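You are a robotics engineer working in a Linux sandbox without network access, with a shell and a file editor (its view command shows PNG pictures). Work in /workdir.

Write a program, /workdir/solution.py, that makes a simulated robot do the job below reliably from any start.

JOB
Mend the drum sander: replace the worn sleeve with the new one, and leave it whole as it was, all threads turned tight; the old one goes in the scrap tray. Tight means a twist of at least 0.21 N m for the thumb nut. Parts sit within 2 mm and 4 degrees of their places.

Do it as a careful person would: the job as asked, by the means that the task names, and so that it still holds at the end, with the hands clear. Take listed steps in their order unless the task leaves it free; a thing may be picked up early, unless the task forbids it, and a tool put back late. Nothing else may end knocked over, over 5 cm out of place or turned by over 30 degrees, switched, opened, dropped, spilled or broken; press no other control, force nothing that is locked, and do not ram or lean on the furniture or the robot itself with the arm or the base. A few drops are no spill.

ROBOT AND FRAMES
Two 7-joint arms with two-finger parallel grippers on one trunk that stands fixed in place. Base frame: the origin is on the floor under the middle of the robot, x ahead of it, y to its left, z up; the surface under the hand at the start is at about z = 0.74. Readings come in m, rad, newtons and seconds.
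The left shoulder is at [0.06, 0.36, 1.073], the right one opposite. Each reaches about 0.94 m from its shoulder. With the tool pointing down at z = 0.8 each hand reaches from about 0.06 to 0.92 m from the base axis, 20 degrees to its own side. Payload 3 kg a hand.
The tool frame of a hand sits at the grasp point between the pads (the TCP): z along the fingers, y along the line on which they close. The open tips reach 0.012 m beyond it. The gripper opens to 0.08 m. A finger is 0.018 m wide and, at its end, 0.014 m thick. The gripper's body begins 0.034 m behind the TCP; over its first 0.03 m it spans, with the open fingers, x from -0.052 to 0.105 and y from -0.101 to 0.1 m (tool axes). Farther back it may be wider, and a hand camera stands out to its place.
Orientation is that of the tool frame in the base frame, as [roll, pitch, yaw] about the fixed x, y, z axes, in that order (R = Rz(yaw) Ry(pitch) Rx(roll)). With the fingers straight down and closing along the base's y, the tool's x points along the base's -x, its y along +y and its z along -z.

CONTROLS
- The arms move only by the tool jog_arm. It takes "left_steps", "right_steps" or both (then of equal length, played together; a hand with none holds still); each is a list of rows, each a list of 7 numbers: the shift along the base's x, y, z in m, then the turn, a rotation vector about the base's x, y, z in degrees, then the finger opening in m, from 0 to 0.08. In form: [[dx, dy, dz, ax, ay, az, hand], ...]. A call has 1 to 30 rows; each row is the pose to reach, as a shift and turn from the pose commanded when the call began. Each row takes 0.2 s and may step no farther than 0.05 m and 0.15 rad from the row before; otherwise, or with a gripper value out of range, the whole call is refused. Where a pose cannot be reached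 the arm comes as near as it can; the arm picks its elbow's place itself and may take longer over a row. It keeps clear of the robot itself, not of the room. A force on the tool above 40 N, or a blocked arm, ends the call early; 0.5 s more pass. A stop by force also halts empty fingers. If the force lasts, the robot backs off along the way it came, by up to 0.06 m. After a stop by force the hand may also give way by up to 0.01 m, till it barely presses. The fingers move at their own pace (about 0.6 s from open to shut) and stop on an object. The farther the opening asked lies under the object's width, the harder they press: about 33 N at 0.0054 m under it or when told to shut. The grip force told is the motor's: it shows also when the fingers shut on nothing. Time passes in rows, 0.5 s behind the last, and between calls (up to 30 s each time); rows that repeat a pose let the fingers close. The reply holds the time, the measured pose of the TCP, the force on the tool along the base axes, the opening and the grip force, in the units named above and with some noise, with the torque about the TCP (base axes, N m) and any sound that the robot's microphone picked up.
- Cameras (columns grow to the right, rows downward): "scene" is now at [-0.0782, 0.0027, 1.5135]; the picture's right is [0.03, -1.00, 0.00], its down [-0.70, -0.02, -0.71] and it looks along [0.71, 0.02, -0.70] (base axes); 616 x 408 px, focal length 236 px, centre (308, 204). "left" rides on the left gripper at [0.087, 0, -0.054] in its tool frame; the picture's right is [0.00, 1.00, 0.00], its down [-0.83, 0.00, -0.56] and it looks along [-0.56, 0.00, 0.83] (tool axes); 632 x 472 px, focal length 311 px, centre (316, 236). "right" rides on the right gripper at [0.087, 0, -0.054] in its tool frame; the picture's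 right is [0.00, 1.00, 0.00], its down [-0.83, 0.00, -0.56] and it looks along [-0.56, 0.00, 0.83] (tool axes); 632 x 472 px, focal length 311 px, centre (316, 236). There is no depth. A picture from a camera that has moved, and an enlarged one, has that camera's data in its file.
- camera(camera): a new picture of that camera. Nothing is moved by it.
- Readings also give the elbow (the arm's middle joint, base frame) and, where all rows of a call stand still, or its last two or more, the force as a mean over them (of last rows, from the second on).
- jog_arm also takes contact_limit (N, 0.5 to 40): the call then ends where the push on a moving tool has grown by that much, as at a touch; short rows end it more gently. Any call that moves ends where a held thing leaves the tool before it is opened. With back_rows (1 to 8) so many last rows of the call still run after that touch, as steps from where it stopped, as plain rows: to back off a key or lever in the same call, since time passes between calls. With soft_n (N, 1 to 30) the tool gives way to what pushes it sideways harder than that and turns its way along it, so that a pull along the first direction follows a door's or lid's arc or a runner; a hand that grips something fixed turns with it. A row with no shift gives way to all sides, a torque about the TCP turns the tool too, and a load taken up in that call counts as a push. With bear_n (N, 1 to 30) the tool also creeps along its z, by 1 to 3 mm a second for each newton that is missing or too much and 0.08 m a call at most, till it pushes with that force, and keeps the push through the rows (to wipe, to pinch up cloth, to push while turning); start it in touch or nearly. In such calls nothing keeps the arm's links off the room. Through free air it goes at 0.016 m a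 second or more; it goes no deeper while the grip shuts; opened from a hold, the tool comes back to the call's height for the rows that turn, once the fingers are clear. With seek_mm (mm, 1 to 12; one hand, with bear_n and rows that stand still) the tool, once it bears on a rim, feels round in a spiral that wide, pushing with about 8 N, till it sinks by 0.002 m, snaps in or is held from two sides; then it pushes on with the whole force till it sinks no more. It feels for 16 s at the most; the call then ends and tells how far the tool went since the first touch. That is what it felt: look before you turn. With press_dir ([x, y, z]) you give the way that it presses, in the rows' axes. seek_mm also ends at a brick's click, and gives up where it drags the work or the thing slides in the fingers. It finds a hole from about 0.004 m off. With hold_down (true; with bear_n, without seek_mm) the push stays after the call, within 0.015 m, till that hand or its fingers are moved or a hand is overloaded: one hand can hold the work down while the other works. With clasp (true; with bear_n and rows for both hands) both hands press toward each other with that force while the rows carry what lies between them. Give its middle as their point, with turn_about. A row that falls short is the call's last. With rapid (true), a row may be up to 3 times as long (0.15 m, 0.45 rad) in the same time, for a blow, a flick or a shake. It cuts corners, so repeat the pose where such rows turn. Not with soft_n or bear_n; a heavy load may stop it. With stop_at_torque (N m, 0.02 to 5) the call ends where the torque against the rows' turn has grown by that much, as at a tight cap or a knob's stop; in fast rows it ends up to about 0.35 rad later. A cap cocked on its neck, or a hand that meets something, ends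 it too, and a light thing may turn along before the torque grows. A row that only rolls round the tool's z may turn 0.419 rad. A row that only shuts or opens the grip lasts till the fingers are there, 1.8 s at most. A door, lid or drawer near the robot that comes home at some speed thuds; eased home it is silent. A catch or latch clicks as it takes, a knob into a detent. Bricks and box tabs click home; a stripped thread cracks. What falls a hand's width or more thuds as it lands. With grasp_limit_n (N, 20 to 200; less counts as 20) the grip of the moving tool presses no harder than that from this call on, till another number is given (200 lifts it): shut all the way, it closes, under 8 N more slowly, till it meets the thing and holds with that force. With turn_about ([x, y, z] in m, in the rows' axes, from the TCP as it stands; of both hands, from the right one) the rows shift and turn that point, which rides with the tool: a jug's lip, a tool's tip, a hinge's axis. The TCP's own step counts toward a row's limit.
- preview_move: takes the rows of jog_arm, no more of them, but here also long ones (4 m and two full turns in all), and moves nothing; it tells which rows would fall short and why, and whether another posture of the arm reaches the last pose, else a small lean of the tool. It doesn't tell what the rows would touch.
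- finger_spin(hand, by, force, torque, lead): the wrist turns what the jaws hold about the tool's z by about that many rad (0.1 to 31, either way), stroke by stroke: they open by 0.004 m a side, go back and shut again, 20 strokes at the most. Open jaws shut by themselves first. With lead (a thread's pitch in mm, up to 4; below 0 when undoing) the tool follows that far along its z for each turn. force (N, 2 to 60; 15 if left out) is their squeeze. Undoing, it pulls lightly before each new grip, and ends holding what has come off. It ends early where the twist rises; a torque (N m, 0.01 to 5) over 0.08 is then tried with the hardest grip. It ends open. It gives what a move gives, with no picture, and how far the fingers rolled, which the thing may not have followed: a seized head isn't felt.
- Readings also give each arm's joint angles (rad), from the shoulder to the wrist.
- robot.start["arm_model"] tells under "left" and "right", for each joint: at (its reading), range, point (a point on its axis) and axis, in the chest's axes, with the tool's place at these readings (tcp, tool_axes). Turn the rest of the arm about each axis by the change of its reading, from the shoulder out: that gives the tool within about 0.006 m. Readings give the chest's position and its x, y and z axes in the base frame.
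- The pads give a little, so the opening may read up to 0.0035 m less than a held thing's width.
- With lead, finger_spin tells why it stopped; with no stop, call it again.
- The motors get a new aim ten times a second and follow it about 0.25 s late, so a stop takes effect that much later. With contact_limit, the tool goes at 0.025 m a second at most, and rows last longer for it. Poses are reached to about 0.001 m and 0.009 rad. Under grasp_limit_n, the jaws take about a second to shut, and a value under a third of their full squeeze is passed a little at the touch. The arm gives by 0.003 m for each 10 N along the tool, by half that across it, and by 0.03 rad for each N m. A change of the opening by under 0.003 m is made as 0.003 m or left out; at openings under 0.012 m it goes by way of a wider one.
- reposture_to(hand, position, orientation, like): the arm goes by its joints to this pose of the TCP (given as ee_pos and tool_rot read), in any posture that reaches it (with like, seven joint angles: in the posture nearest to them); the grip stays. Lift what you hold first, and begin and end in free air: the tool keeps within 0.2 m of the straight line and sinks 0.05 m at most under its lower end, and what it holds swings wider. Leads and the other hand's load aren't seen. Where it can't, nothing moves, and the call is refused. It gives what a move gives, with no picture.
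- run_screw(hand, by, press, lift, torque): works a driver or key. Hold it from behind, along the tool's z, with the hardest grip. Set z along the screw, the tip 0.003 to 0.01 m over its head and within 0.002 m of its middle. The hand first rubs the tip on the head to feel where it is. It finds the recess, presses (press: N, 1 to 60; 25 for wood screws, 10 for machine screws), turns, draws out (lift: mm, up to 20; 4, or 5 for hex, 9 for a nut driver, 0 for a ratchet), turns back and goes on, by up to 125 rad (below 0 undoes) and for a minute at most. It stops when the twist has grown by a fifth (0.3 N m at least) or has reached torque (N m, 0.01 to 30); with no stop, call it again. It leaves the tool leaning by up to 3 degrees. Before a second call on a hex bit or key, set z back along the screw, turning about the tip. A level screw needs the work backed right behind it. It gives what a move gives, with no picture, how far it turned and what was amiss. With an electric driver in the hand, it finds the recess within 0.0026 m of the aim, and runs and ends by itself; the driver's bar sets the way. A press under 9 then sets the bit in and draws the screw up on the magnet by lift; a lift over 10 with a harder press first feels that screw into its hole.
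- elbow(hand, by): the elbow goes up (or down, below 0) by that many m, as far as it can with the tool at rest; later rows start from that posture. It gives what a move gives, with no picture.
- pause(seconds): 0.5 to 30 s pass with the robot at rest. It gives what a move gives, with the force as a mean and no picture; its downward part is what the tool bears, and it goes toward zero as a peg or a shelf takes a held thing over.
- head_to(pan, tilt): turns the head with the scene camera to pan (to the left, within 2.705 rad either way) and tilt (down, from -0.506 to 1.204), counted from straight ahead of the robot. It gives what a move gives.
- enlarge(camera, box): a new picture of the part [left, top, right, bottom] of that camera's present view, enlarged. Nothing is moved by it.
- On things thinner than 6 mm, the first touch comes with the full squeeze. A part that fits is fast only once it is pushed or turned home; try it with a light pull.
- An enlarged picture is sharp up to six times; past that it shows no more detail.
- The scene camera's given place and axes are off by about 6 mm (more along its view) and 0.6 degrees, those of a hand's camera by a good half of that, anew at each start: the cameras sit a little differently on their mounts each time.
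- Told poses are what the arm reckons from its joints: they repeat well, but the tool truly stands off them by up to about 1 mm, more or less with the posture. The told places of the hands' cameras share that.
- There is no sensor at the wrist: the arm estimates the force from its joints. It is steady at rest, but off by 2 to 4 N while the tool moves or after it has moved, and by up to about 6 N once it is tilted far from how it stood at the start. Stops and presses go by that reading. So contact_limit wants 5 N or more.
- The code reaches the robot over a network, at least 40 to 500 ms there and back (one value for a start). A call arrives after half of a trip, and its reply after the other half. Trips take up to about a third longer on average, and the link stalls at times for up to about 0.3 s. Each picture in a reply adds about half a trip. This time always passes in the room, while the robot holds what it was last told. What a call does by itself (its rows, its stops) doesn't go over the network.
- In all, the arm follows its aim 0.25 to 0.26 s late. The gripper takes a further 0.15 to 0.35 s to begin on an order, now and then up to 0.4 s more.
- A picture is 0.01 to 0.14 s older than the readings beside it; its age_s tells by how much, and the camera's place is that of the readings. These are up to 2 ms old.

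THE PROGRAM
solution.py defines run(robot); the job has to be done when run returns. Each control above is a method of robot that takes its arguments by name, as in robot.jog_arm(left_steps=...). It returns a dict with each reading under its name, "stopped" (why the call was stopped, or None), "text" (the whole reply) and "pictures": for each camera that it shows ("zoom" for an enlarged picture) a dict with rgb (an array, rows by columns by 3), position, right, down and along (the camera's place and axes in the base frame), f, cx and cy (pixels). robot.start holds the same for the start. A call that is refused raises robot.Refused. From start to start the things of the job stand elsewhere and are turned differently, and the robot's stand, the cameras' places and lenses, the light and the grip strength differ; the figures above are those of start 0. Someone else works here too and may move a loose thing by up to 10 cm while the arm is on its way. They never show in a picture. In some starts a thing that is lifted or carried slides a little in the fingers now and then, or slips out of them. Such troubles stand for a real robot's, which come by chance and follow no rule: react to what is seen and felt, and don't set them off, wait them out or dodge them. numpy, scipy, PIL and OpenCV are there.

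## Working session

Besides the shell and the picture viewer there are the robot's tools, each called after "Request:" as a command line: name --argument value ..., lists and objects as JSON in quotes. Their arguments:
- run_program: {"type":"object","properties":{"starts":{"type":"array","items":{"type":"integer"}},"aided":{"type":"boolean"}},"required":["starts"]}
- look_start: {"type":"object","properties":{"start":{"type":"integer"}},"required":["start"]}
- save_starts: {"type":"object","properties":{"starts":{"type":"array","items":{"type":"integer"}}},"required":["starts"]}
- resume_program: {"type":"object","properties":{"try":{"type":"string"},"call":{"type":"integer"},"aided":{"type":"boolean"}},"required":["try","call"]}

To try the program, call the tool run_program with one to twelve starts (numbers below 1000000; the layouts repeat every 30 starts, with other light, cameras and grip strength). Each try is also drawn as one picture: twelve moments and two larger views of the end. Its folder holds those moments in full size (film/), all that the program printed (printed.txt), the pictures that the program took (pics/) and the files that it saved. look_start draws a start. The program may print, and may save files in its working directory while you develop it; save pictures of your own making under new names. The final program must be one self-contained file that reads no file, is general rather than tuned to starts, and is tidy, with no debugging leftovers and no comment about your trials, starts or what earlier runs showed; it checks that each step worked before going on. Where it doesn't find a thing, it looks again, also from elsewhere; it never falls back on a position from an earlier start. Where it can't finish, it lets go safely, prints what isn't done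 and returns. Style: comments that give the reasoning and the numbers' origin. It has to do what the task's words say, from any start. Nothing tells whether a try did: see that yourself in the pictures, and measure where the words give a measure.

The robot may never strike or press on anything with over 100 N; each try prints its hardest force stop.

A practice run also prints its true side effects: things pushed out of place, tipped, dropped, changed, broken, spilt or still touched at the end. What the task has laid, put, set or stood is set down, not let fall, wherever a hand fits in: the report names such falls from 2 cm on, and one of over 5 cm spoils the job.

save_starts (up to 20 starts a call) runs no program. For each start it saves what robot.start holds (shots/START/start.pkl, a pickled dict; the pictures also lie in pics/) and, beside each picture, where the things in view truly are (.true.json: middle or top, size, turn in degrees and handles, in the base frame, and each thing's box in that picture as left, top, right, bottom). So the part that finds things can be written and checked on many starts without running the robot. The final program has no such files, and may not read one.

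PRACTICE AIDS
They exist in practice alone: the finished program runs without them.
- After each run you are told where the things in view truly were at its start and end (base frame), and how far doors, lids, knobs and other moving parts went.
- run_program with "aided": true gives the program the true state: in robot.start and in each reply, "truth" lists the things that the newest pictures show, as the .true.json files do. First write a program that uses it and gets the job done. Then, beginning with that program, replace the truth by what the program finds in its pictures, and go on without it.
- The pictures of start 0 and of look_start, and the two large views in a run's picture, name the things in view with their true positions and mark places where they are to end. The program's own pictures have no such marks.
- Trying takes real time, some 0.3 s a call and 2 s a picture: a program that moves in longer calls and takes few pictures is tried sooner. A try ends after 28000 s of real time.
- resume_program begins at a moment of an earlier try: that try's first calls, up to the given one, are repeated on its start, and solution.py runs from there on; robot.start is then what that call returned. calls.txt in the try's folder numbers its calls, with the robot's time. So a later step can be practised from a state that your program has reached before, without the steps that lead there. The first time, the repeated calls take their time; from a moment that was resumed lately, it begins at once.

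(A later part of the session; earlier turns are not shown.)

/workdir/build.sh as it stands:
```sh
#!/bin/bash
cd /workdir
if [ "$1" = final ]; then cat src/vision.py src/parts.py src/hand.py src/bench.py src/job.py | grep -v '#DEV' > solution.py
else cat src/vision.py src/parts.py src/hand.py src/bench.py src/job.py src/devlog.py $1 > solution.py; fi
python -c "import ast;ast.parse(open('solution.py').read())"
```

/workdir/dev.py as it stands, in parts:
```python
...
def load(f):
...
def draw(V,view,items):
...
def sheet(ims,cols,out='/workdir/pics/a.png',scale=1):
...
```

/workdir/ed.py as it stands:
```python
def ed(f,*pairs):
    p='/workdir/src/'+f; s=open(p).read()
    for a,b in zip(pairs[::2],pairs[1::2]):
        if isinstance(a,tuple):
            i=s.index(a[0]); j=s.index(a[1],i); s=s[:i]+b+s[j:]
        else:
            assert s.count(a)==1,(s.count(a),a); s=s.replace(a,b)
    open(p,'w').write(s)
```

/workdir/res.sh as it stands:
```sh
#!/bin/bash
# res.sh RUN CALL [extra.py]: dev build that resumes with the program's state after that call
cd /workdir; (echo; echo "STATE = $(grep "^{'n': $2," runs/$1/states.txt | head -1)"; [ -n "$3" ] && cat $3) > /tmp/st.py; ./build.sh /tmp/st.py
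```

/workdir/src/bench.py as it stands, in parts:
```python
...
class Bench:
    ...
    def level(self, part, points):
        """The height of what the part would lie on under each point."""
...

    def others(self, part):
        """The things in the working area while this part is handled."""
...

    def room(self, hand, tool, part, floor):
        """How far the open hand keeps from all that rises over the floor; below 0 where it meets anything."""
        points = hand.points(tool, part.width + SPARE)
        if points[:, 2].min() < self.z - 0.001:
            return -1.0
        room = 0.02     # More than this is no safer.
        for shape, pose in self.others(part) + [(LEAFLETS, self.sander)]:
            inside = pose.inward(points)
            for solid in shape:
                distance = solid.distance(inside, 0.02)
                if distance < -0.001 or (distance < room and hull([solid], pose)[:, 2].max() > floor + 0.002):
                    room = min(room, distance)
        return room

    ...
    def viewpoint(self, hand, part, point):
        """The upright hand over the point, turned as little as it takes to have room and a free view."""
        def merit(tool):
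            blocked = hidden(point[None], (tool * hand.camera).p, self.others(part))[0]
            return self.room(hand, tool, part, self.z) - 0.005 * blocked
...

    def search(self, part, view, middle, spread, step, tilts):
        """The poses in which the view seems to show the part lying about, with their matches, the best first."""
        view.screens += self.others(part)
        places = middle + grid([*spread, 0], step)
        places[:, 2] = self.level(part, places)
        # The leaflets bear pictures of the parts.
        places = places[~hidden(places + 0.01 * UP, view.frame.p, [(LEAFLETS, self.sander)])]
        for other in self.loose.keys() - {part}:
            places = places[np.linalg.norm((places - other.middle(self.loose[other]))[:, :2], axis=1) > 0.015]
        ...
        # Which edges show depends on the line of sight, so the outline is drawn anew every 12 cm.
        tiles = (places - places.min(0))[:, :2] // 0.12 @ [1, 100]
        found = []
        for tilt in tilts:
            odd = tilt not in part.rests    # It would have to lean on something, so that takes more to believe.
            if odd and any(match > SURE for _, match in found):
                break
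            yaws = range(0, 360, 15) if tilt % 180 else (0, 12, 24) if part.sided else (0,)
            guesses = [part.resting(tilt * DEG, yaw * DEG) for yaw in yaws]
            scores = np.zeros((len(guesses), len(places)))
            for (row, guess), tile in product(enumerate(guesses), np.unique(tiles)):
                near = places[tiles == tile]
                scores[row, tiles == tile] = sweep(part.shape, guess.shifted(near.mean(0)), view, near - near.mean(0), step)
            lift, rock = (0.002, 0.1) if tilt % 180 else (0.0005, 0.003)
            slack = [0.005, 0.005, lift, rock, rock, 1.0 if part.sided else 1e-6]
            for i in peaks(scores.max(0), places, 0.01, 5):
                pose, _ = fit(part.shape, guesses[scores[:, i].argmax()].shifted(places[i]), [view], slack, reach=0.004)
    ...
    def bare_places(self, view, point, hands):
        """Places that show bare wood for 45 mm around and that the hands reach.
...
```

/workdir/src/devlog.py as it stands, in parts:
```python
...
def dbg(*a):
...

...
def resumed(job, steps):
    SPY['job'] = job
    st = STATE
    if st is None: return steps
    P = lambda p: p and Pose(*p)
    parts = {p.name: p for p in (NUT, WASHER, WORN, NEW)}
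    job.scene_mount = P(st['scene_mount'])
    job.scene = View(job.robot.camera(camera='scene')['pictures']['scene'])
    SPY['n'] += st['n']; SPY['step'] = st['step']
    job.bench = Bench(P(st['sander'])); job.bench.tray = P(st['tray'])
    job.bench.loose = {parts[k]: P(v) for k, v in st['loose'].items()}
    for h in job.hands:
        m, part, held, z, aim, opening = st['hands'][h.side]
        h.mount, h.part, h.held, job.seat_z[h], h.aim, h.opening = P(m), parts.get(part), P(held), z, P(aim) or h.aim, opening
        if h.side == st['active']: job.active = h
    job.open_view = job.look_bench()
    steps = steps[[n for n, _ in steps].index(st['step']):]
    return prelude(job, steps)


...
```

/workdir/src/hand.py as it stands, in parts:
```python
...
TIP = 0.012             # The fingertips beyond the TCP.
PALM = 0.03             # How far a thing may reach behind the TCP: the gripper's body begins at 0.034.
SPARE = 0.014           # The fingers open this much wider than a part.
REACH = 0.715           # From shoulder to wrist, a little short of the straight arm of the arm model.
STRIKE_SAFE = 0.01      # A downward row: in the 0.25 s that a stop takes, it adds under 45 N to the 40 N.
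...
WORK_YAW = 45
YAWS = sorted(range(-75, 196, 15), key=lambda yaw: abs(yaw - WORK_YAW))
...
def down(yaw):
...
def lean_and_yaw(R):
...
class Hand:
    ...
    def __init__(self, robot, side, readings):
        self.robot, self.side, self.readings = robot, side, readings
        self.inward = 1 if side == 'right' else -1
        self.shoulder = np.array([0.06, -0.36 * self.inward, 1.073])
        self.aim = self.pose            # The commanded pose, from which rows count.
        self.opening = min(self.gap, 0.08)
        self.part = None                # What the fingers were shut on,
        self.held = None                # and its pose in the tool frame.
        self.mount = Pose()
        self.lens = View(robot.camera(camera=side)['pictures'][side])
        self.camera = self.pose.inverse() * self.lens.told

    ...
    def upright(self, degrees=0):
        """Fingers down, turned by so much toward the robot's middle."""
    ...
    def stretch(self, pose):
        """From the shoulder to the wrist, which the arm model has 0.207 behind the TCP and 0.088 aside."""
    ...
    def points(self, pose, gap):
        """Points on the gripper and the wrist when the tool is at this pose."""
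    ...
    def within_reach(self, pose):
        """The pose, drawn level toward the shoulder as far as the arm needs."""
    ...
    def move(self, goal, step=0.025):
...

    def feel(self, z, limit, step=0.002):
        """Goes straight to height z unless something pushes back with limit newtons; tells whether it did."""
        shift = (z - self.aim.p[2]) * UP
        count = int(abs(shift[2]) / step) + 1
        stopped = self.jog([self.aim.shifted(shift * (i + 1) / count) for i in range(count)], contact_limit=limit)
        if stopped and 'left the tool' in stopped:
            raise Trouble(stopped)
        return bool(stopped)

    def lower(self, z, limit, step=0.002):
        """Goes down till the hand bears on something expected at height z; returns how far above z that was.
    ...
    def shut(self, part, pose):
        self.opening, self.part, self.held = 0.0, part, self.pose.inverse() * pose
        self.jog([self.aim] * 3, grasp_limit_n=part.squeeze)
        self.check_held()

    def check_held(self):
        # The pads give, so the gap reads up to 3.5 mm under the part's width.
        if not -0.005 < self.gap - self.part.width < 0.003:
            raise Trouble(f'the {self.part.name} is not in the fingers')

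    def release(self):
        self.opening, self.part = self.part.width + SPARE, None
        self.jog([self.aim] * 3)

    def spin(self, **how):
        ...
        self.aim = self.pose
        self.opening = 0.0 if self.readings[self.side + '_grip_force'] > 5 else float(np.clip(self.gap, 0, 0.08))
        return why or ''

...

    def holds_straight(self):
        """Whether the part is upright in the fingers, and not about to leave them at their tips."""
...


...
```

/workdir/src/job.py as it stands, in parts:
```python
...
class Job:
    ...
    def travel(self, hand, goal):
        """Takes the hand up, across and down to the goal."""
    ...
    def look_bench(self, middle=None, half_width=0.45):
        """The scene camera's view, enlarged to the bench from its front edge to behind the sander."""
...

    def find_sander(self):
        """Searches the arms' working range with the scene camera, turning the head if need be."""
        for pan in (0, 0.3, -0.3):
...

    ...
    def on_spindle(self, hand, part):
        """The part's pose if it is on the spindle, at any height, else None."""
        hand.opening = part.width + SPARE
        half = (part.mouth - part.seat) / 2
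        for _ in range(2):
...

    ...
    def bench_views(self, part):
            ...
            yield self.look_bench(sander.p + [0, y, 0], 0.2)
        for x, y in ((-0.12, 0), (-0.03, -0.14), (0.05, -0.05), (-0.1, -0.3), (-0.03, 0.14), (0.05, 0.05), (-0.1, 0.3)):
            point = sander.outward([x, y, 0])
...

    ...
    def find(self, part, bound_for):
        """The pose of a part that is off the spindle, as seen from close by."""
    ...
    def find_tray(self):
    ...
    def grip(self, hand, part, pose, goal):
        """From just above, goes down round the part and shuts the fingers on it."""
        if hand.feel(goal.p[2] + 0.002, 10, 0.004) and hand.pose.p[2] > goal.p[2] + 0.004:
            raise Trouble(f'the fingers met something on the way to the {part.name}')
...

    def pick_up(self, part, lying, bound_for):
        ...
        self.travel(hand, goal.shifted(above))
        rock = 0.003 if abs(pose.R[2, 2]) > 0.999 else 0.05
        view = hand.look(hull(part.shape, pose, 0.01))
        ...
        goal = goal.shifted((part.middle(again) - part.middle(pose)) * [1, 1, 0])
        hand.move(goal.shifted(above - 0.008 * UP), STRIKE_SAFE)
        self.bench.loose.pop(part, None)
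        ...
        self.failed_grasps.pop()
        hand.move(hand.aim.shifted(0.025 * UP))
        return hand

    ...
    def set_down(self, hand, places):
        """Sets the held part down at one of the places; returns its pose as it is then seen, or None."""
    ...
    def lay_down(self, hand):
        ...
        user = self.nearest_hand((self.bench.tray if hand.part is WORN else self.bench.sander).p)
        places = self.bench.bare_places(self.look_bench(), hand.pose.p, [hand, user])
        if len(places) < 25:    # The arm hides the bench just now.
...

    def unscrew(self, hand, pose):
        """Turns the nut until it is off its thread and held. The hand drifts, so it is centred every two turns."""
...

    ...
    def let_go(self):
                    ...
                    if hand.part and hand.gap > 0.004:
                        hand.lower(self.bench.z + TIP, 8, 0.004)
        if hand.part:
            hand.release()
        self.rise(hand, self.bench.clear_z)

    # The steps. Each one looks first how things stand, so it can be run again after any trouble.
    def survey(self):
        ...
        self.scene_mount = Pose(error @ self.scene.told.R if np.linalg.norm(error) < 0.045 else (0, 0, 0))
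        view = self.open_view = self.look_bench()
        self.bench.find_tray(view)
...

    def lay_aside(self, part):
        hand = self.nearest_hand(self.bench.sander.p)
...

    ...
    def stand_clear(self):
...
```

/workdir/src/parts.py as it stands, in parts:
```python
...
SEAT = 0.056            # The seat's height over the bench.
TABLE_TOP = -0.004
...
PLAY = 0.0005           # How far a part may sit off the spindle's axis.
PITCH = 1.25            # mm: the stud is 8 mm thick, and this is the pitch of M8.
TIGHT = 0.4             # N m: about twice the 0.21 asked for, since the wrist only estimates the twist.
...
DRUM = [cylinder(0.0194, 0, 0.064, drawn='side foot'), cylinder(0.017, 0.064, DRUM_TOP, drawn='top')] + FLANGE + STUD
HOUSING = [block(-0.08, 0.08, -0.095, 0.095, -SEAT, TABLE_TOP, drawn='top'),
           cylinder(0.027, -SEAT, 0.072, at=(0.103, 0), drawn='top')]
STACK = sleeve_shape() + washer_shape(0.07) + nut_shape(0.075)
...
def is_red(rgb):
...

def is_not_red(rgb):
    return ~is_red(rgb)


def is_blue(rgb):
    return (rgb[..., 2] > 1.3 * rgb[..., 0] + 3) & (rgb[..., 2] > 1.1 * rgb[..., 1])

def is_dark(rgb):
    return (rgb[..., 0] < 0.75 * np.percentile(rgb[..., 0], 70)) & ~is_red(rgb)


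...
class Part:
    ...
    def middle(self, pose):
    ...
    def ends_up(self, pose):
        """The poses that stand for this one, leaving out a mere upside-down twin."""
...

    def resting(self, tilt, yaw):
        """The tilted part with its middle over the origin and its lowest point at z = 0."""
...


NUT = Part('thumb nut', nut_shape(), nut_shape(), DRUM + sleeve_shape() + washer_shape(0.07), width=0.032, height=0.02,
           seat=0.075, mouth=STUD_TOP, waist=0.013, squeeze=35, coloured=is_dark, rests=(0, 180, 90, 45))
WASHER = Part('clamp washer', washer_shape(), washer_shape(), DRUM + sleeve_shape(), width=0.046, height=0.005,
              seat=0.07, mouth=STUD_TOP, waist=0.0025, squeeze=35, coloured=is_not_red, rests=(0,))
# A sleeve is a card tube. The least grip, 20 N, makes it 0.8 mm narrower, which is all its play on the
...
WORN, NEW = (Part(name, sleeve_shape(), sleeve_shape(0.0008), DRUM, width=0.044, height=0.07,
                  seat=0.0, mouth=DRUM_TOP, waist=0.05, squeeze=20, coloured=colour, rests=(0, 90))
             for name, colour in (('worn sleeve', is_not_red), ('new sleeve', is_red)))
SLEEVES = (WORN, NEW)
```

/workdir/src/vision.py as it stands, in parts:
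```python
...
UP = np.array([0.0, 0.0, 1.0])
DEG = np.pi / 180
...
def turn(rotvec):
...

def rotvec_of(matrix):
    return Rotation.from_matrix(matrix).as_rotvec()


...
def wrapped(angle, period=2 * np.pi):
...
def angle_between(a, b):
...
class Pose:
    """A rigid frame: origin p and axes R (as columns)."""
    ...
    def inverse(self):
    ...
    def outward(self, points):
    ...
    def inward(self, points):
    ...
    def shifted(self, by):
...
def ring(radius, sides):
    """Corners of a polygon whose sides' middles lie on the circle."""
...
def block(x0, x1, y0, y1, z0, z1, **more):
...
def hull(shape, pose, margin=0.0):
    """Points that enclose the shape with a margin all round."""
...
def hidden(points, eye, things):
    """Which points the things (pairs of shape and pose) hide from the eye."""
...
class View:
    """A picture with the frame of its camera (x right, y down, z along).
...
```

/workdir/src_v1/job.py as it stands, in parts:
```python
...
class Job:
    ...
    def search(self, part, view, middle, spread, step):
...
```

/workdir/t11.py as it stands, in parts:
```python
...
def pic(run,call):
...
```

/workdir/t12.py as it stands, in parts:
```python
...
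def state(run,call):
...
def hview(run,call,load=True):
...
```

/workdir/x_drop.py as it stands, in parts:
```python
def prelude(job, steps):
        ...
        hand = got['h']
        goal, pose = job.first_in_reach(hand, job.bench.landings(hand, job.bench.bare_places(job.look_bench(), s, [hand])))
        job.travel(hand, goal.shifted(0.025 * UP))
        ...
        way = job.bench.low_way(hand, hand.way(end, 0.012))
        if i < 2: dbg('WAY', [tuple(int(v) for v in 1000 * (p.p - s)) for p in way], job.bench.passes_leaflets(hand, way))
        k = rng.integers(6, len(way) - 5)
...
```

```bash
cd /workdir && for r in runs/011_start[78] runs/012_start[78]; do s=${r##*start}; python - <<E
import json,glob
t=json.load(open(glob.glob('shots/$s/pics/*scene*.true.json')[0])); t=t if isinstance(t,list) else t['things']
print('$r',[(x['name'][:3],x['centre'][:2]) for x in t if x['name'] in('new sleeve','scrap tray') and 'centre' in x])
E
grep -n -E "new sleeve" $r/log.txt | cut -c1-170 | head -6; done
```

```text
runs/011_start7 [('new', [0.574, -0.368]), ('scr', [0.67, 0.165])]
runs/011_start8 [('new', [0.627, -0.199]), ('scr', [0.67, 0.215])]
runs/012_start7 [('new', [0.574, -0.368]), ('scr', [0.67, 0.165])]
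73:[75] search new sleeve [ 0.5733 -0.3631  0.7398] [0.98, 0.96, 0.98, 0.47, 0.46] truth [0.574, -0.368, 0.775] tilt 0 err [-0.7  4.9 -0.2]
95:[95] search new sleeve [ 0.5734 -0.3632  0.7398] [0.98, 0.98, 0.45, 0.69, 0.45] truth [0.574, -0.368, 0.775] tilt 0 err [-0.6  4.8 -0.2]
128:[127] search new sleeve [ 0.5733 -0.3632  0.7398] [0.98, 0.98, 0.43, 0.62, 0.43] truth [0.574, -0.368, 0.775] tilt 0 err [-0.7  4.8 -0.2]
132:[131] search new sleeve [ 0.5737 -0.3679  0.7404] [0.97, 0.33, 0.27, 0.29, 0.3] truth [0.574, -0.368, 0.775] tilt 0 err [-0.3  0.1  0.4]
143:[142] in_hand new sleeve [-0.001   0.0002  0.0009] [ 0.35   -0.0821] 0.8293133 truth [0.699, -0.105, 0.937] tilt 0 err [ 1.1  0.8 -1.2]
155:[152] inserted new sleeve [0.0008 0.0003 0.0001]
runs/012_start8 [('new', [0.627, -0.199]), ('scr', [0.67, 0.215])]
71:[73] search new sleeve [ 0.6308 -0.1976  0.7401] [0.81, 0.85, 0.53, 0.59, 0.82] truth [0.627, -0.199, 0.775] tilt 0 err [3.8 1.4 0.1]
95:[95] search new sleeve [ 0.6307 -0.1977  0.7401] [0.83, 0.88, 0.53, 0.62, 0.83] truth [0.627, -0.199, 0.775] tilt 0 err [3.7 1.3 0.1]
128:[127] search new sleeve [ 0.6309 -0.1977  0.7401] [0.84, 0.9, 0.54, 0.54, 0.85] truth [0.627, -0.199, 0.775] tilt 0 err [3.9 1.3 0.1]
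132:[131] TROUBLE the new sleeve is no longer where it was
135:[134] search new sleeve [ 0.663  -0.2792  0.7401] [0.78, 0.54, 0.83, 0.78, 0.78] truth [0.662, -0.283, 0.775] tilt 0 err [1.  3.8 0.1]
138:[137] search new sleeve [ 0.6622 -0.2839  0.7406] [0.98, 0.38, 0.19, 0.28, 0.28] truth [0.662, -0.283, 0.775] tilt 0 err [ 0.2 -0.9  0.6]
```

```bash
cd /workdir && python - <<'E'
from ed import ed
ed('job.py',
("        view = self.open_view = self.look_bench()","    def lay_aside("),
"""        self.take_stock([NEW])
        # The sander is not taken apart till all that the job needs has been seen.
        if self.bench.tray is None:
            self.find_tray()
        if NEW not in self.bench.loose:
            self.find(NEW, roughly.p)

""",
("        places = self.bench.bare_places(self.look_bench()","    def unscrew("),
"""        if np.linalg.norm((hand.pose.p - self.bench.sander.p)[:2]) < 0.02:
            self.take_stock(self.bench.loose.keys() & {NEW})
        return self.set_down(hand, self.bench.bare_places(self.open_view, hand.pose.p, [hand, user]))

""",
"    def find_sander(self):",
'''    def take_stock(self, parts):
        """Looks over the bench while a hand is at the spindle, where its arm hides little."""
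        self.open_view = self.look_bench()
        self.bench.find_tray(self.open_view)
        for part in parts:
            for pose, _ in self.bench.search(part, self.open_view, *self.bench.area, 0.004, [0])[:1]:
                self.bench.loose[part] = pose

    def find_sander(self):''')
ed('devlog.py',"    job.open_view = job.look_bench()\n","    job.open_view = job.look_bench()\n    if not job.active.part: job.stand_clear(); job.open_view = job.look_bench()\n")
s=open('/workdir/x_drop.py').read()
s=s.replace("job.bench.bare_places(job.look_bench(), s","job.bench.bare_places(job.open_view, s").replace("if i < 2: dbg('WAY'","if i < 1: dbg('WAY'")
open('/workdir/x_drop.py','w').write(s)
E
(echo "PART=NUT; SEED=4; COUNT=14"; cat x_drop.py) > /tmp/x.py; ./res.sh 023_start5 491 /tmp/x.py
```

```text
(no output)
```

Request:
resume_program --try "runs/023_start5" --call 491 --aided true

```text
start 5: the program ran to its end; ended at 2035 s after 366 calls; force stops 0; side effects: none; picture: runs/024_start5/film.png
truly, at the start (base frame, m): new sleeve middle [0.514, -0.158, 0.775], turned -62.0 degrees; clamp washer middle [0.65, 0.045, 0.868], turned -90.0 degrees; thumb nut middle [0.65, 0.045, 0.881], turned -90.0 degrees; worn sleeve middle [0.65, 0.045, 0.831], turned -90.0 degrees; scrap tray top [0.62, 0.315, 0.744], turned -90.0 degrees; mailer leaflet middle [0.833, -0.345, 0.873], turned 90.0 degrees; scrap tray middle [0.62, 0.315, 0.755], turned -90.0 degrees; drum sander middle [0.677, 0.045, 0.813], turned -90.0 degrees
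truly, at the end (base frame, m): new sleeve middle [0.649, 0.045, 0.831], turned -101.0 degrees; clamp washer middle [0.65, 0.046, 0.868], turned -90.0 degrees; thumb nut middle [0.62, -0.051, 0.755], turned -1.0 degrees; worn sleeve middle [0.621, 0.315, 0.779], turned -45.0 degrees; scrap tray top [0.62, 0.315, 0.744], turned -90.0 degrees; scrap tray middle [0.62, 0.315, 0.755], turned -90.0 degrees
truly, parts that move: white mailer tuck flap turns from 90 (shut) to 0 (open) degrees: -0 at the start, -0 to -0 on the way, -0 at the end; white mailer left lid wing turns from 90 (shut) to 0 (open) degrees: 0 at the start, 0 to 0 on the way, 0 at the end; white mailer lid turns from 90 (shut) to 0 (open) degrees: -0 at the start, -0 to -0 on the way, -0 at the end; white mailer left back ear turns from 90 (shut) to 0 (open) degrees: 0 at the start, 0 to 0 on the way, 0 at the end; white mailer right lid wing turns from 90 (shut) to 0 (open) degrees: 0 at the start, 0 to 0 on the way, 0 at the end; white mailer back wall turns from 90 (shut) to 0 (open) degrees: -0 at the start, -0 to -0 on the way, -0 at the end; white mailer right back ear turns from 90 (shut) to 0 (open) degrees: 0 at the start, 0 to 0 on the way, 0 at the end
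Done: the new sleeve is on, the thumb nut is tight, and the worn sleeve is in the scrap tray.
```

```bash
cd /workdir && grep -E "DROP|RESULT|TROUBLE|WAY|leant" runs/024_start5/log.txt | cut -c1-700; grep -c preview runs/024_start5/log.txt
```

```text
[555] RESULT True 57
[557] WAY [(-34, -180, -15), (-33, -173, -15), (-32, -167, -15), (-30, -160, -15), (-29, -152, -15), (-27, -143, -15), (-27, -143, -6), (-27, -143, 2), (-27, -143, 11), (-25, -134, 19), (-24, -124, 27), (-21, -113, 27), (-21, -113, 36), (-21, -113, 45), (-19, -101, 54), (-17, -90, 54), (-17, -90, 62), (-15, -78, 70), (-15, -78, 80), (-15, -78, 89), (-12, -67, 98), (-10, -56, 102), (-8, -45, 106), (-8, -45, 111), (-7, -36, 117), (-5, -27, 122), (-3, -20, 122), (-2, -12, 122), (-1, -6, 122), (-1, -6, 129), (0, 0, 136)] True
[561] DROP [-0.035 -0.18 ] at [-0.011 -0.056  0.102] -> [-0.011 -0.068  0.006] 0
[598] RESULT True 37
[605] DROP [-0.035 -0.18 ] at [-0.005 -0.028  0.124] -> [-0.032 -0.09   0.006] 180
[660] RESULT True 55
[666] DROP [-0.035 -0.18 ] at [-0.022 -0.113  0.037] -> [-0.022 -0.113 -0.046] 0
[681] RESULT True 15
[687] DROP [-0.035 -0.181] at [-0.018 -0.091  0.052] -> [-0.015 -0.121 -0.046] 180
[746] RESULT True 59
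[752] DROP [-0.035 -0.18 ] at [-0.022 -0.113  0.046] -> [-0.029 -0.096 -0.041] 90
[835] TROUBLE no hand gets at the thumb nut
[857] TROUBLE no hand gets at the thumb nut
[857] RESULT False 105
0
```

```bash
cd /workdir && awk -F'[][]' '$2>=752' runs/024_start5/log.txt | grep -E "search|see_load|shut<|release<|TROUBLE" | sed 's/ F \[.*//; s/ truth.*//' | cut -c1-150 | awk '{print}' | head -60; awk -F'[][]' '$2<=556' runs/024_start5/log.txt | grep -E "shut<|release<" | sed 's/ F \[.*//'
```

```text
[753] search thumb nut [([0.579, 0.138, 0.756], 88, 0.76), ([0.665, 0.275, 0.754], 0, 0.67), ([0.732, -0.431, 0.753], 43, 0.65)]
[756] search thumb nut [([0.598, 0.15, 0.755], 92, 0.25), ([0.597, 0.14, 0.756], 88, 0.22), ([0.597, 0.138, 0.75], 180, 0.15)]
[758] search thumb nut [([0.663, 0.249, 0.756], 110, 0.6), ([0.654, 0.29, 0.763], 118, 0.3), ([0.673, 0.269, 0.754], 0, 0.28)]
[762] search thumb nut [([0.557, 0.297, 0.75], 0, 0.79), ([0.732, -0.434, 0.753], 44, 0.65), ([0.598, 0.045, 0.802], 180, 0.61)]
[765] search thumb nut [([0.57, 0.313, 0.76], 74, 0.44), ([0.552, 0.293, 0.756], 75, 0.41), ([0.551, 0.282, 0.756], 75, 0.29)]
[767] search thumb nut [([0.573, 0.022, 0.807], 81, 0.55), ([0.623, 0.047, 0.808], 87, 0.33), ([0.62, 0.058, 0.807], 92, 0.28)]
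[769] search thumb nut [([0.663, 0.287, 0.758], 45, 0.68), ([0.58, 0.14, 0.755], 91, 0.63), ([0.601, 0.049, 0.802], 180, 0.55)]
[770] search thumb nut [([0.73, -0.441, 0.754], 45, 0.67), ([0.662, -0.243, 0.753], 44, 0.66), ([0.729, -0.454, 0.754], 46, 0.65)]
[772] search thumb nut [([0.674, -0.268, 0.757], 109, 0.26), ([0.688, -0.217, 0.755], 91, 0.23), ([0.689, -0.229, 0.75], 0, 0.23)]
[773] search thumb nut [([0.664, 0.376, 0.755], 93, 0.75), ([0.559, 0.378, 0.755], 90, 0.73), ([0.663, 0.29, 0.758], 45, 0.72)]
[776] search thumb nut [([0.655, 0.36, 0.76], 55, 0.58), ([0.659, 0.366, 0.759], 91, 0.58), ([0.655, 0.344, 0.76], 56, 0.54)]
[778] search thumb nut [([0.551, 0.369, 0.756], 76, 0.42), ([0.551, 0.357, 0.756], 76, 0.39), ([0.589, 0.383, 0.756], 74, 0.34)]
[780] search thumb nut [([0.663, 0.262, 0.759], 90, 0.3), ([0.63, 0.261, 0.759], 90, 0.3), ([0.636, 0.279, 0.758], 45, 0.29)]
[782] search thumb nut [([0.712, -0.255, 0.753], 45, 0.57), ([0.71, 0.059, 0.806], 45, 0.46), ([0.555, 0.121, 0.75], 0, 0.32)]
[785] search thumb nut [([0.661, 0.255, 0.75], 0, 0.65), ([0.714, 0.037, 0.802], 0, 0.6), ([0.699, 0.017, 0.805], 47, 0.51)]
[788] search thumb nut [([0.659, 0.258, 0.76], 74, 0.58), ([0.643, 0.258, 0.76], 75, 0.54), ([0.633, 0.279, 0.759], 90, 0.52)]
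[792] search thumb nut [([0.73, 0.025, 0.812], 113, 0.37), ([0.725, 0.064, 0.806], 45, 0.31), ([0.722, 0.045, 0.808], 87, 0.27)]
[799] search thumb nut [([0.605, 0.248, 0.755], 44, 0.78), ([0.627, 0.249, 0.754], 43, 0.74), ([0.587, 0.248, 0.755], 43, 0.73)]
[804] search thumb nut [([0.598, 0.246, 0.756], 87, 0.62), ([0.632, 0.245, 0.756], 87, 0.61), ([0.619, 0.245, 0.756], 87, 0.57)]
[806] search thumb nut [([0.657, 0.269, 0.763], 116, 0.48), ([0.631, 0.249, 0.755], 89, 0.31), ([0.614, 0.26, 0.759], 91, 0.31)]
[809] search thumb nut [([0.629, -0.056, 0.754], 43, 0.57), ([0.647, -0.059, 0.754], 46, 0.52), ([0.596, -0.053, 0.754], 46, 0.51)]
[812] search thumb nut [([0.703, 0.077, 0.805], 49, 0.66), ([0.575, 0.259, 0.754], 0, 0.46), ([0.657, 0.148, 0.755], 89, 0.35)]
[816] search thumb nut [([0.727, 0.058, 0.808], 89, 0.37), ([0.722, 0.049, 0.807], 92, 0.34), ([0.729, 0.063, 0.806], 45, 0.32)]
[820] search thumb nut [([0.625, -0.363, 0.756], 86, 0.69), ([0.625, -0.373, 0.756], 87, 0.56), ([0.724, 0.07, 0.802], 0, 0.51)]
[825] search thumb nut [([0.653, -0.351, 0.755], 64, 0.27), ([0.653, -0.386, 0.755], 64, 0.25), ([0.656, -0.336, 0.759], 117, 0.23)]
[828] search thumb nut [([0.669, 0.148, 0.754], 43, 0.72), ([0.679, 0.147, 0.754], 44, 0.69), ([0.642, 0.148, 0.754], 44, 0.62)]
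[830] search thumb nut [([0.674, 0.142, 0.754], 46, 0.2), ([0.667, 0.142, 0.754], 46, 0.17), ([0.658, 0.139, 0.755], 89, 0.16)]
[832] search thumb nut [([0.659, 0.138, 0.756], 72, 0.35), ([0.637, 0.156, 0.754], 47, 0.32), ([0.612, 0.141, 0.756], 88, 0.3)]
[835] TROUBLE no hand gets at the thumb nut
[838] search thumb nut [([0.631, 0.245, 0.756], 86, 0.56), ([0.619, 0.245, 0.756], 87, 0.55), ([0.572, 0.27, 0.759], 79, 0.53)]
[839] search thumb nut [([0.557, 0.298, 0.75], 0, 0.7), ([0.634, 0.028, 0.808], 85, 0.65), ([0.595, 0.045, 0.802], 0, 0.64)]
[841] search thumb nut [([0.57, 0.312, 0.76], 74, 0.41), ([0.552, 0.288, 0.756], 75, 0.34), ([0.552, 0.284, 0.756], 75, 0.33)]
[843] search thumb nut [([0.629, 0.052, 0.807], 92, 0.42), ([0.629, 0.054, 0.802], 0, 0.25), ([0.63, 0.057, 0.805], 30, 0.24)]
[845] search thumb nut [([0.572, 0.027, 0.807], 80, 0.56), ([0.572, 0.02, 0.807], 80, 0.55), ([0.612, 0.073, 0.81], 102, 0.41)]
[846] search thumb nut [([0.732, -0.451, 0.753], 43, 0.65), ([0.558, 0.136, 0.755], 95, 0.63), ([0.634, 0.028, 0.808], 85, 0.62)]
[852] search thumb nut [([0.574, 0.129, 0.808], 90, 0.33), ([0.585, 0.14, 0.806], 46, 0.33), ([0.57, 0.128, 0.805], 29, 0.27)]
[854] search thumb nut [([0.663, 0.284, 0.758], 45, 0.68), ([0.58, 0.137, 0.755], 93, 0.64), ([0.662, 0.295, 0.758], 45, 0.63)]
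[856] search thumb nut [([0.635, 0.292, 0.759], 90, 0.85), ([0.643, 0.29, 0.759], 90, 0.76), ([0.669, 0.271, 0.758], 45, 0.24)]
[857] TROUBLE no hand gets at the thumb nut
[511] 1190 r shut<grip<pick_up [0.6504, -0.2502, 0.7583] lean [-0.1 -0.1] yaw -17
[518] 1202 r release<set_down<lay_down [0.5956, -0.1878, 0.7587] lean [-0.2 -0. ] yaw -75
[532] 1235 r shut<grip<pick_up [0.5963, -0.1905, 0.7576] lean [43.6 11.6] yaw -75
[539] 1251 r release<set_down<lay_down [0.5993, -0.1747, 0.759] lean [ 17.5 -16.9] yaw 45
[553] 1275 r shut<grip<pick_up [0.5949, -0.1792, 0.7562] lean [-0.2 -0.1] yaw 45
```

```bash
cd /workdir && ./build.sh && awk '$1>=779 && $1<=812' runs/024_start5/calls.txt | grep -v jog | tr '\n' ';'; python - <<'E'
from t12 import *
ims=[]
BASE=[block(-0.07,0.07,-0.08,0.08,-SEAT,-0.010), block(-0.08,0.08,-0.095,0.095,-0.010,-0.004)]
for c in (782,799):
    v,g,st=hview('024_start5',c); ims.append(cv2.resize(draw(S,v,[(BASE,g),(NUT.shape,NUT.resting(90*DEG,0).shifted([.62,-.051,.74]))]),None,fx=1,fy=1))
for c in (809,769):
    if c==769: st=state('024_start5',c-1); v=View(pic('024_start5',c),Pose(*st['scene_mount']))
    else: v,g,st=hview('024_start5',c)
    ims.append(draw(S,v,[(BASE,g)]))
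sheet(ims,2)
E
```

```text
780 1799.0 s enlarge;782 1806.2 s camera;785 1817.5 s camera;788 1827.9 s enlarge;792 1839.0 s enlarge;799 1858.8 s camera;804 1873.2 s enlarge;806 1879.4 s enlarge;809 1890.2 s camera;812 1900.9 s camera;
```

View /workdir/pics/a.png

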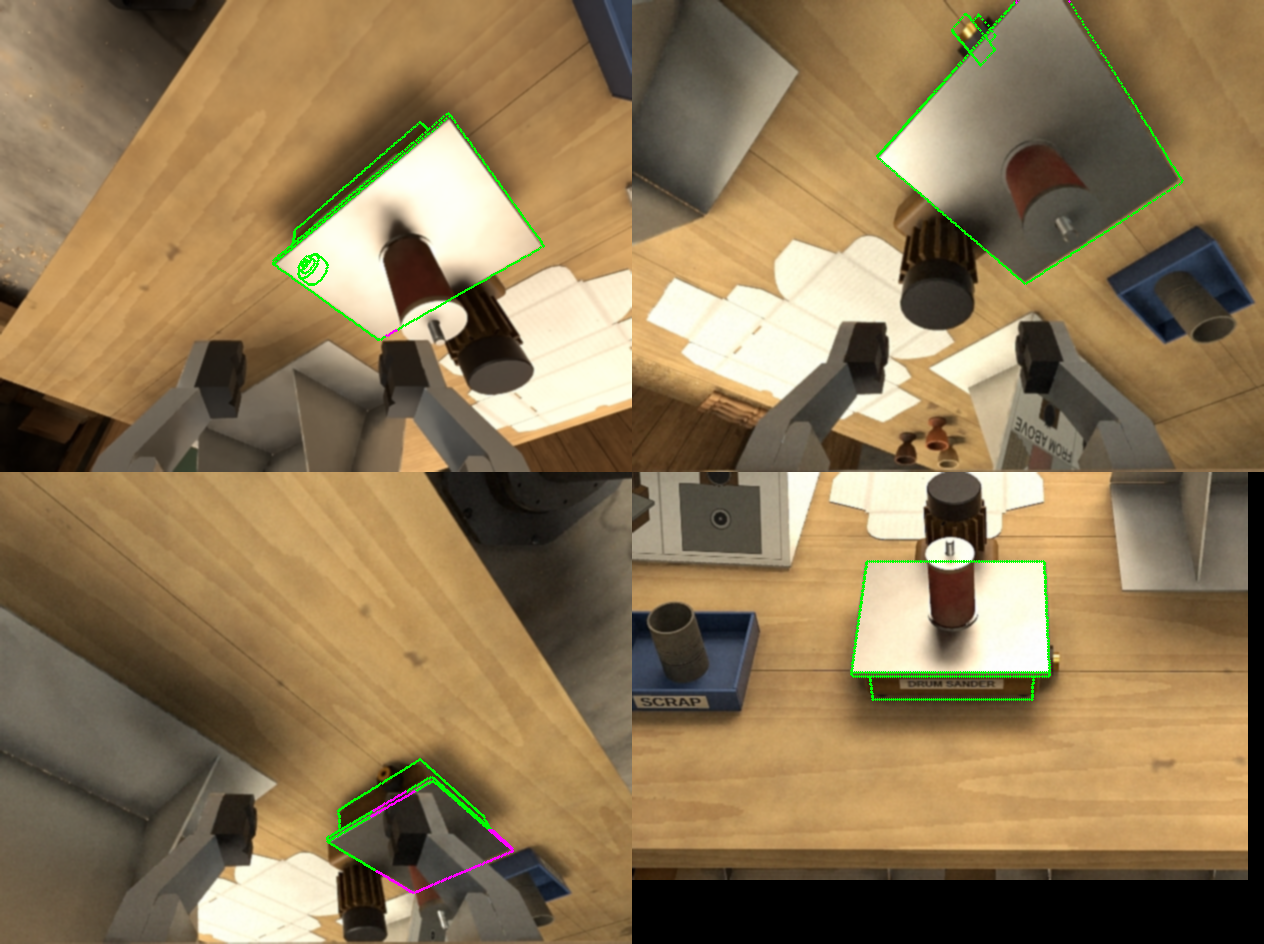

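```bash
cd /workdir && python - <<'E'
from ed import ed
ed('parts.py',
"HOUSING = [block(-0.08, 0.08, -0.095, 0.095, -SEAT, TABLE_TOP, drawn='top'),\n",
"HOUSING = [block(-0.08, 0.08, -0.095, 0.095, -0.01, TABLE_TOP, drawn='top'),\n           block(-0.07, 0.07, -0.085, 0.085, -SEAT, -0.01, drawn=''),\n",
"70)) & ~is_red(rgb)","70)) & ~is_red(rgb) & ~is_blue(rgb)",
"def is_not_red(rgb):\n    return ~is_red(rgb)\n\n\n","",
"def is_dark(rgb):","def is_plain(rgb):\n    return ~is_red(rgb) & ~is_blue(rgb)\n\n\ndef is_dark(rgb):",
"70)) & ~is_red(rgb) & ~is_blue(rgb)","70)) & is_plain(rgb)",
"coloured=is_not_red","coloured=is_plain","'worn sleeve', is_not_red","'worn sleeve', is_plain",
("    def resting(self, tilt, yaw):","\n\nNUT = Part("),
'''    def opening(self, pose, tool):
        """How wide the fingers have to be to go round the part."""
        return np.ptp(hull(self.shape, pose) @ tool.R[:, 1]) + SPARE

    def resting(self, R):
        """The part in this attitude, with its middle over the origin and its lowest point at z = 0."""
        pose = Pose(R=R)
        return pose.shifted([*-self.middle(pose)[:2], -hull(self.shape, pose)[:, 2].min()])
''',
"PITCH = 1.25 ","SPARE = 0.014           # The fingers open this much wider than a part.\nPITCH = 1.25 ")
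ed('vision.py',"def rotvec_of(","def tipped(tilt, heading):\n    return turn(heading * UP) @ turn([0, tilt, 0])\n\n\ndef rotvec_of(")
ed('hand.py',"SPARE = 0.014           # The fingers open this much wider than a part.\n","WIDEST = 0.08\n",
"min(self.gap, 0.08)","min(self.gap, WIDEST)","np.clip(self.gap, 0, 0.08)","np.clip(self.gap, 0, WIDEST)",
"def feel(self, z, limit, step=0.002):","def feel(self, z, limit, step=0.002, along=UP):",
"shift = (z - self.aim.p[2]) * UP\n        count = int(abs(shift[2]) / step) + 1","shift = (z - self.aim.p[2]) * along / along[2]\n        count = int(np.linalg.norm(shift) / step) + 1",
"""        # The pads give, so the gap reads up to 3.5 mm under the part's width.
        if not -0.005 < self.gap - self.part.width < 0.003:
""","""        # The pads give, so the gap reads up to 3.5 mm under the part's width.
        if self.gap < 0.01 or (self.holds_across() and not -0.005 < self.gap - self.part.width < 0.003):
""",
"self.opening, self.part = self.part.width + SPARE, None","self.opening, self.part = min(max(self.part.width, self.gap) + SPARE, WIDEST), None",
"""        self.check_held()
        part, tool""","""        self.check_held()
        if not self.holds_across():
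            return False
        part, tool""",
"    def holds_straight(self):","    def holds_across(self):\n        return abs(self.held.R[1, 2]) < 0.15\n\n    def holds_straight(self):")
ed('bench.py',
"    def room(self, hand, tool, part, floor):","    def room(self, hand, tool, part, floor, opening=None):",
"hand.points(tool, part.width + SPARE)","hand.points(tool, opening or part.width + SPARE)",
("        def merit(tool):","    def search("),
'''        around = point + part.width / 2 * np.c_[ring(1, 8), np.zeros(8)]

        def merit(tool):
            blocked = hidden(around, (tool * hand.camera).p, self.others(part)).mean()
            return self.room(hand, tool, part, self.z) - 0.005 * blocked
        above = np.array([*point[:2], self.clear_z])
        return max((hand.within_reach(Pose(above, hand.upright(yaw)) * Pose([back, 0, 0]))
                    for back in (0, 0.1) for yaw in YAWS), key=merit)

    def grasps(self, hand, part, lying, leans=(0, 10, 20, 30, 40, 45), swings=range(0, 360, 15), least_room=0.003):
        """Tool poses that take the part, each with the part's pose, the best first.

        The best hand closes across the part's axis and leans toward its upper end, so that leaning the
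        other way will right it. Any other pinch only serves to get it out of a corner.
        """
        floor, found = hull(part.shape, lying)[:, 2].min(), []
        lifts = (0, 0.006) if part is NUT else (0,)     # Higher on the nut, the gripper's body clears the table.
        for pose, swing, lean, about, lift in product(part.ends_up(lying), swings, np.radians(leans), (0, np.pi), lifts):
            axis = pose.R[:, 2]
            heading = np.arctan2(axis[1], axis[0]) + swing * DEG
            R = tipped(lean, heading) @ down(about)
            rough = abs(R[:, 1] @ axis) > 0.12
            # The middle of the pads lies 3 mm beyond the TCP; their lowest corner stays 0.5 mm off the floor.
            place = (part.middle(pose) if rough else pose.outward(part.waist * UP)) - 0.003 * R[:, 2]
            place[2] = max(place[2], floor + 0.0005 + TIP * np.cos(lean) + 0.009 * np.sin(lean)) + lift
            tool = Pose(place, R)
            opening = round(part.opening(pose, tool), 3)
            yaw = 60 + wrapped(hand.inward * (heading + about) / DEG - 60, 360)
            if opening < WIDEST + 0.007 and min(YAWS) - 1 < yaw < max(YAWS) + 1:
                room = min(self.room(hand, tool * Pose(-back * UP), part, floor, min(opening, WIDEST)) for back in (0, 0.04))
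                if room > least_room:
                    # 5 degrees askew in the fingers weigh as much as 9 mm less room; the yaw only breaks ties.
                    cost = angle_between(axis, -R[:, 2]) - 10 * room + 30 * lift + abs(yaw - WORK_YAW) / 2000
                    found.append(((rough, cost), tool, pose))
        return [(tool, pose) for _, tool, pose in sorted(found, key=lambda grasp: grasp[0])]

    def landings(self, hand, places):
        """Tool poses that set the held part down at one of the places, each with the part's pose.

        Upright comes first, then tilts from which the part settles upright by itself; by their sizes the
        sleeves topple at 32 degrees and the nut at 37. Failing that it is laid on its side, such that a
        leaning hand can take it again, or else as it was taken.
        """
        part, grip = hand.part, hand.held.inverse()
        tilts = (0, 10, -10, 20, -20, 26, -26, 90, -90, 100, -100, 110, -110, 115, -115) if hand.holds_across() else ()
        as_taken = turn(-lean_and_yaw(hand.aim.R)[1] * UP) @ hand.aim.R @ hand.held.R
        for R, on_side in [(tipped(tilt * DEG, 0), abs(tilt) > 45) for tilt in tilts] + [(as_taken, False)]:
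            tool = part.resting(R) * grip
            hover = max(0, -hand.points(tool, part.width)[:, 2].min())     # The fingertips may arrive first.
            if angle_between(tool.R[:, 2], -UP) > 52 * DEG or hover > 0.008:
                continue
            for place, yaw in product(places, YAWS):
                pose = part.resting(turn(yaw * DEG * hand.inward * UP) @ R).shifted(place + hover * UP)
                if hand.stretch(pose * grip) > REACH - 0.01 or self.room(hand, pose * grip, part, place[2]) < 0.012:
                    continue
                if not on_side or self.grasps(hand, part, pose, [45], [0], 0.015):
                    yield pose * grip, pose

''',
"part.resting(tilt * DEG, yaw * DEG) for yaw in yaws","part.resting(tipped(tilt * DEG, yaw * DEG)) for yaw in yaws")
ed('job.py',
'''"""From just above, goes down round the part and shuts the fingers on it."""''',
'''"""From just before the part, goes round it and shuts the fingers on it."""''',
"hand.feel(goal.p[2] + 0.002, 10, 0.004) and","hand.feel(goal.p[2] + 0.002, 10, 0.004, goal.R[:, 2]) and",
("        hand.opening = part.width + SPARE\n        above =","        rock = 0.003 if"),
"""        hand.opening = float(min(part.opening(pose, goal), WIDEST))
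        before = TIP + 0.018 - goal.inward(hull(part.shape, pose))[:, 2].min()
        self.travel(hand, goal * Pose(-before * UP))
""",
"hand.move(goal.shifted(above - 0.008 * UP), STRIKE_SAFE)","hand.move(goal * Pose((0.008 - before) * UP), STRIKE_SAFE)",
"""        hand.move(hand.aim.shifted(0.025 * UP))
        return hand""","""        hand.move(hand.aim.shifted(0.025 * goal.R[:, 2] / goal.R[2, 2]))
        return hand""",
"""                        hand.lower(self.bench.z + TIP, 8, 0.004)
""","""                        hand.lower(self.bench.z + TIP, 8, 0.004)
            if hand.part and np.hypot(*foot[:2]) > 0.04:    # It is likeliest to be found right below.
                below = [*hand.pose.p[:2], self.bench.level(hand.part, hand.pose.p)]
                self.bench.loose[hand.part] = Pose(below)
""",
"((-0.12, 0), (-0.03, -0.14), (0.05, -0.05), (-0.1, -0.3), (-0.03, 0.14), (0.05, 0.05), (-0.1, 0.3))",
"((-0.02, -0.1), (-0.02, 0.1), (-0.09, 0), (0.05, -0.05), (0.05, 0.05), (-0.1, -0.3), (-0.1, 0.3))")
E
(echo "PART=NUT; SEED=5; COUNT=14"; cat x_drop.py) > /tmp/x.py; ./res.sh 024_start5 752 /tmp/x.py
```

```text
(no output)
```

Request:
resume_program --try "runs/024_start5" --call 752 --aided true

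```text
start 5: the program ran to its end; ended at 2249 s after 188 calls; force stops 0; side effects: none; picture: runs/025_start5/film.png
truly, at the start (base frame, m): new sleeve middle [0.514, -0.158, 0.775], turned -62.0 degrees; clamp washer middle [0.65, 0.045, 0.868], turned -90.0 degrees; thumb nut middle [0.65, 0.045, 0.881], turned -90.0 degrees; worn sleeve middle [0.65, 0.045, 0.831], turned -90.0 degrees; scrap tray top [0.62, 0.315, 0.744], turned -90.0 degrees; mailer leaflet middle [0.833, -0.345, 0.873], turned 90.0 degrees; scrap tray middle [0.62, 0.315, 0.755], turned -90.0 degrees; drum sander middle [0.677, 0.045, 0.813], turned -90.0 degrees
truly, at the end (base frame, m): new sleeve middle [0.649, 0.045, 0.831], turned -101.0 degrees; clamp washer middle [0.65, 0.046, 0.868], turned -90.0 degrees; thumb nut middle [0.62, -0.051, 0.755], turned -1.0 degrees; worn sleeve middle [0.622, 0.315, 0.779], turned -45.0 degrees; scrap tray top [0.621, 0.315, 0.744], turned -90.0 degrees; scrap tray middle [0.621, 0.315, 0.755], turned -90.0 degrees; drum sander middle [0.676, 0.045, 0.813], turned -90.0 degrees; sander leaflet middle [0.881, 0.437, 0.873], turned -94.0 degrees; white mailer tuck flap middle [0.847, 0.075, 0.741], turned to -0.0 degrees (shut 90.0, open 0.0); white mailer right lid wing middle [0.926, 0.178, 0.741], turned to 0.0 degrees (shut 90.0, open 0.0)
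truly, parts that move: white mailer tuck flap turns from 90 (shut) to 0 (open) degrees: -0 at the start, -0 to -0 on the way, -0 at the end; white mailer left lid wing turns from 90 (shut) to 0 (open) degrees: 0 at the start, 0 to 0 on the way, 0 at the end; white mailer lid turns from 90 (shut) to 0 (open) degrees: -0 at the start, -0 to -0 on the way, -0 at the end; white mailer right lid wing turns from 90 (shut) to 0 (open) degrees: 0 at the start, 0 to 0 on the way, 0 at the end; white mailer left back ear turns from 90 (shut) to 0 (open) degrees: 0 at the start, 0 to 0 on the way, 0 at the end; white mailer back wall turns from 90 (shut) to 0 (open) degrees: -0 at the start, -0 to -0 on the way, -0 at the end; white mailer right back ear turns from 90 (shut) to 0 (open) degrees: 0 at the start, 0 to 0 on the way, 0 at the end
Done: the new sleeve is on, the thumb nut is tight, and the worn sleeve is in the scrap tray.
```

```bash
cd /workdir && grep -E "DROP|RESULT|TROUBLE|leant" runs/025_start5/log.txt | cut -c1-300; grep -c preview runs/025_start5/log.txt
```

```text
[829] TROUBLE no hand gets at the thumb nut
[937] TROUBLE the thumb nut is not in the fingers
[940] RESULT False 181
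0
```

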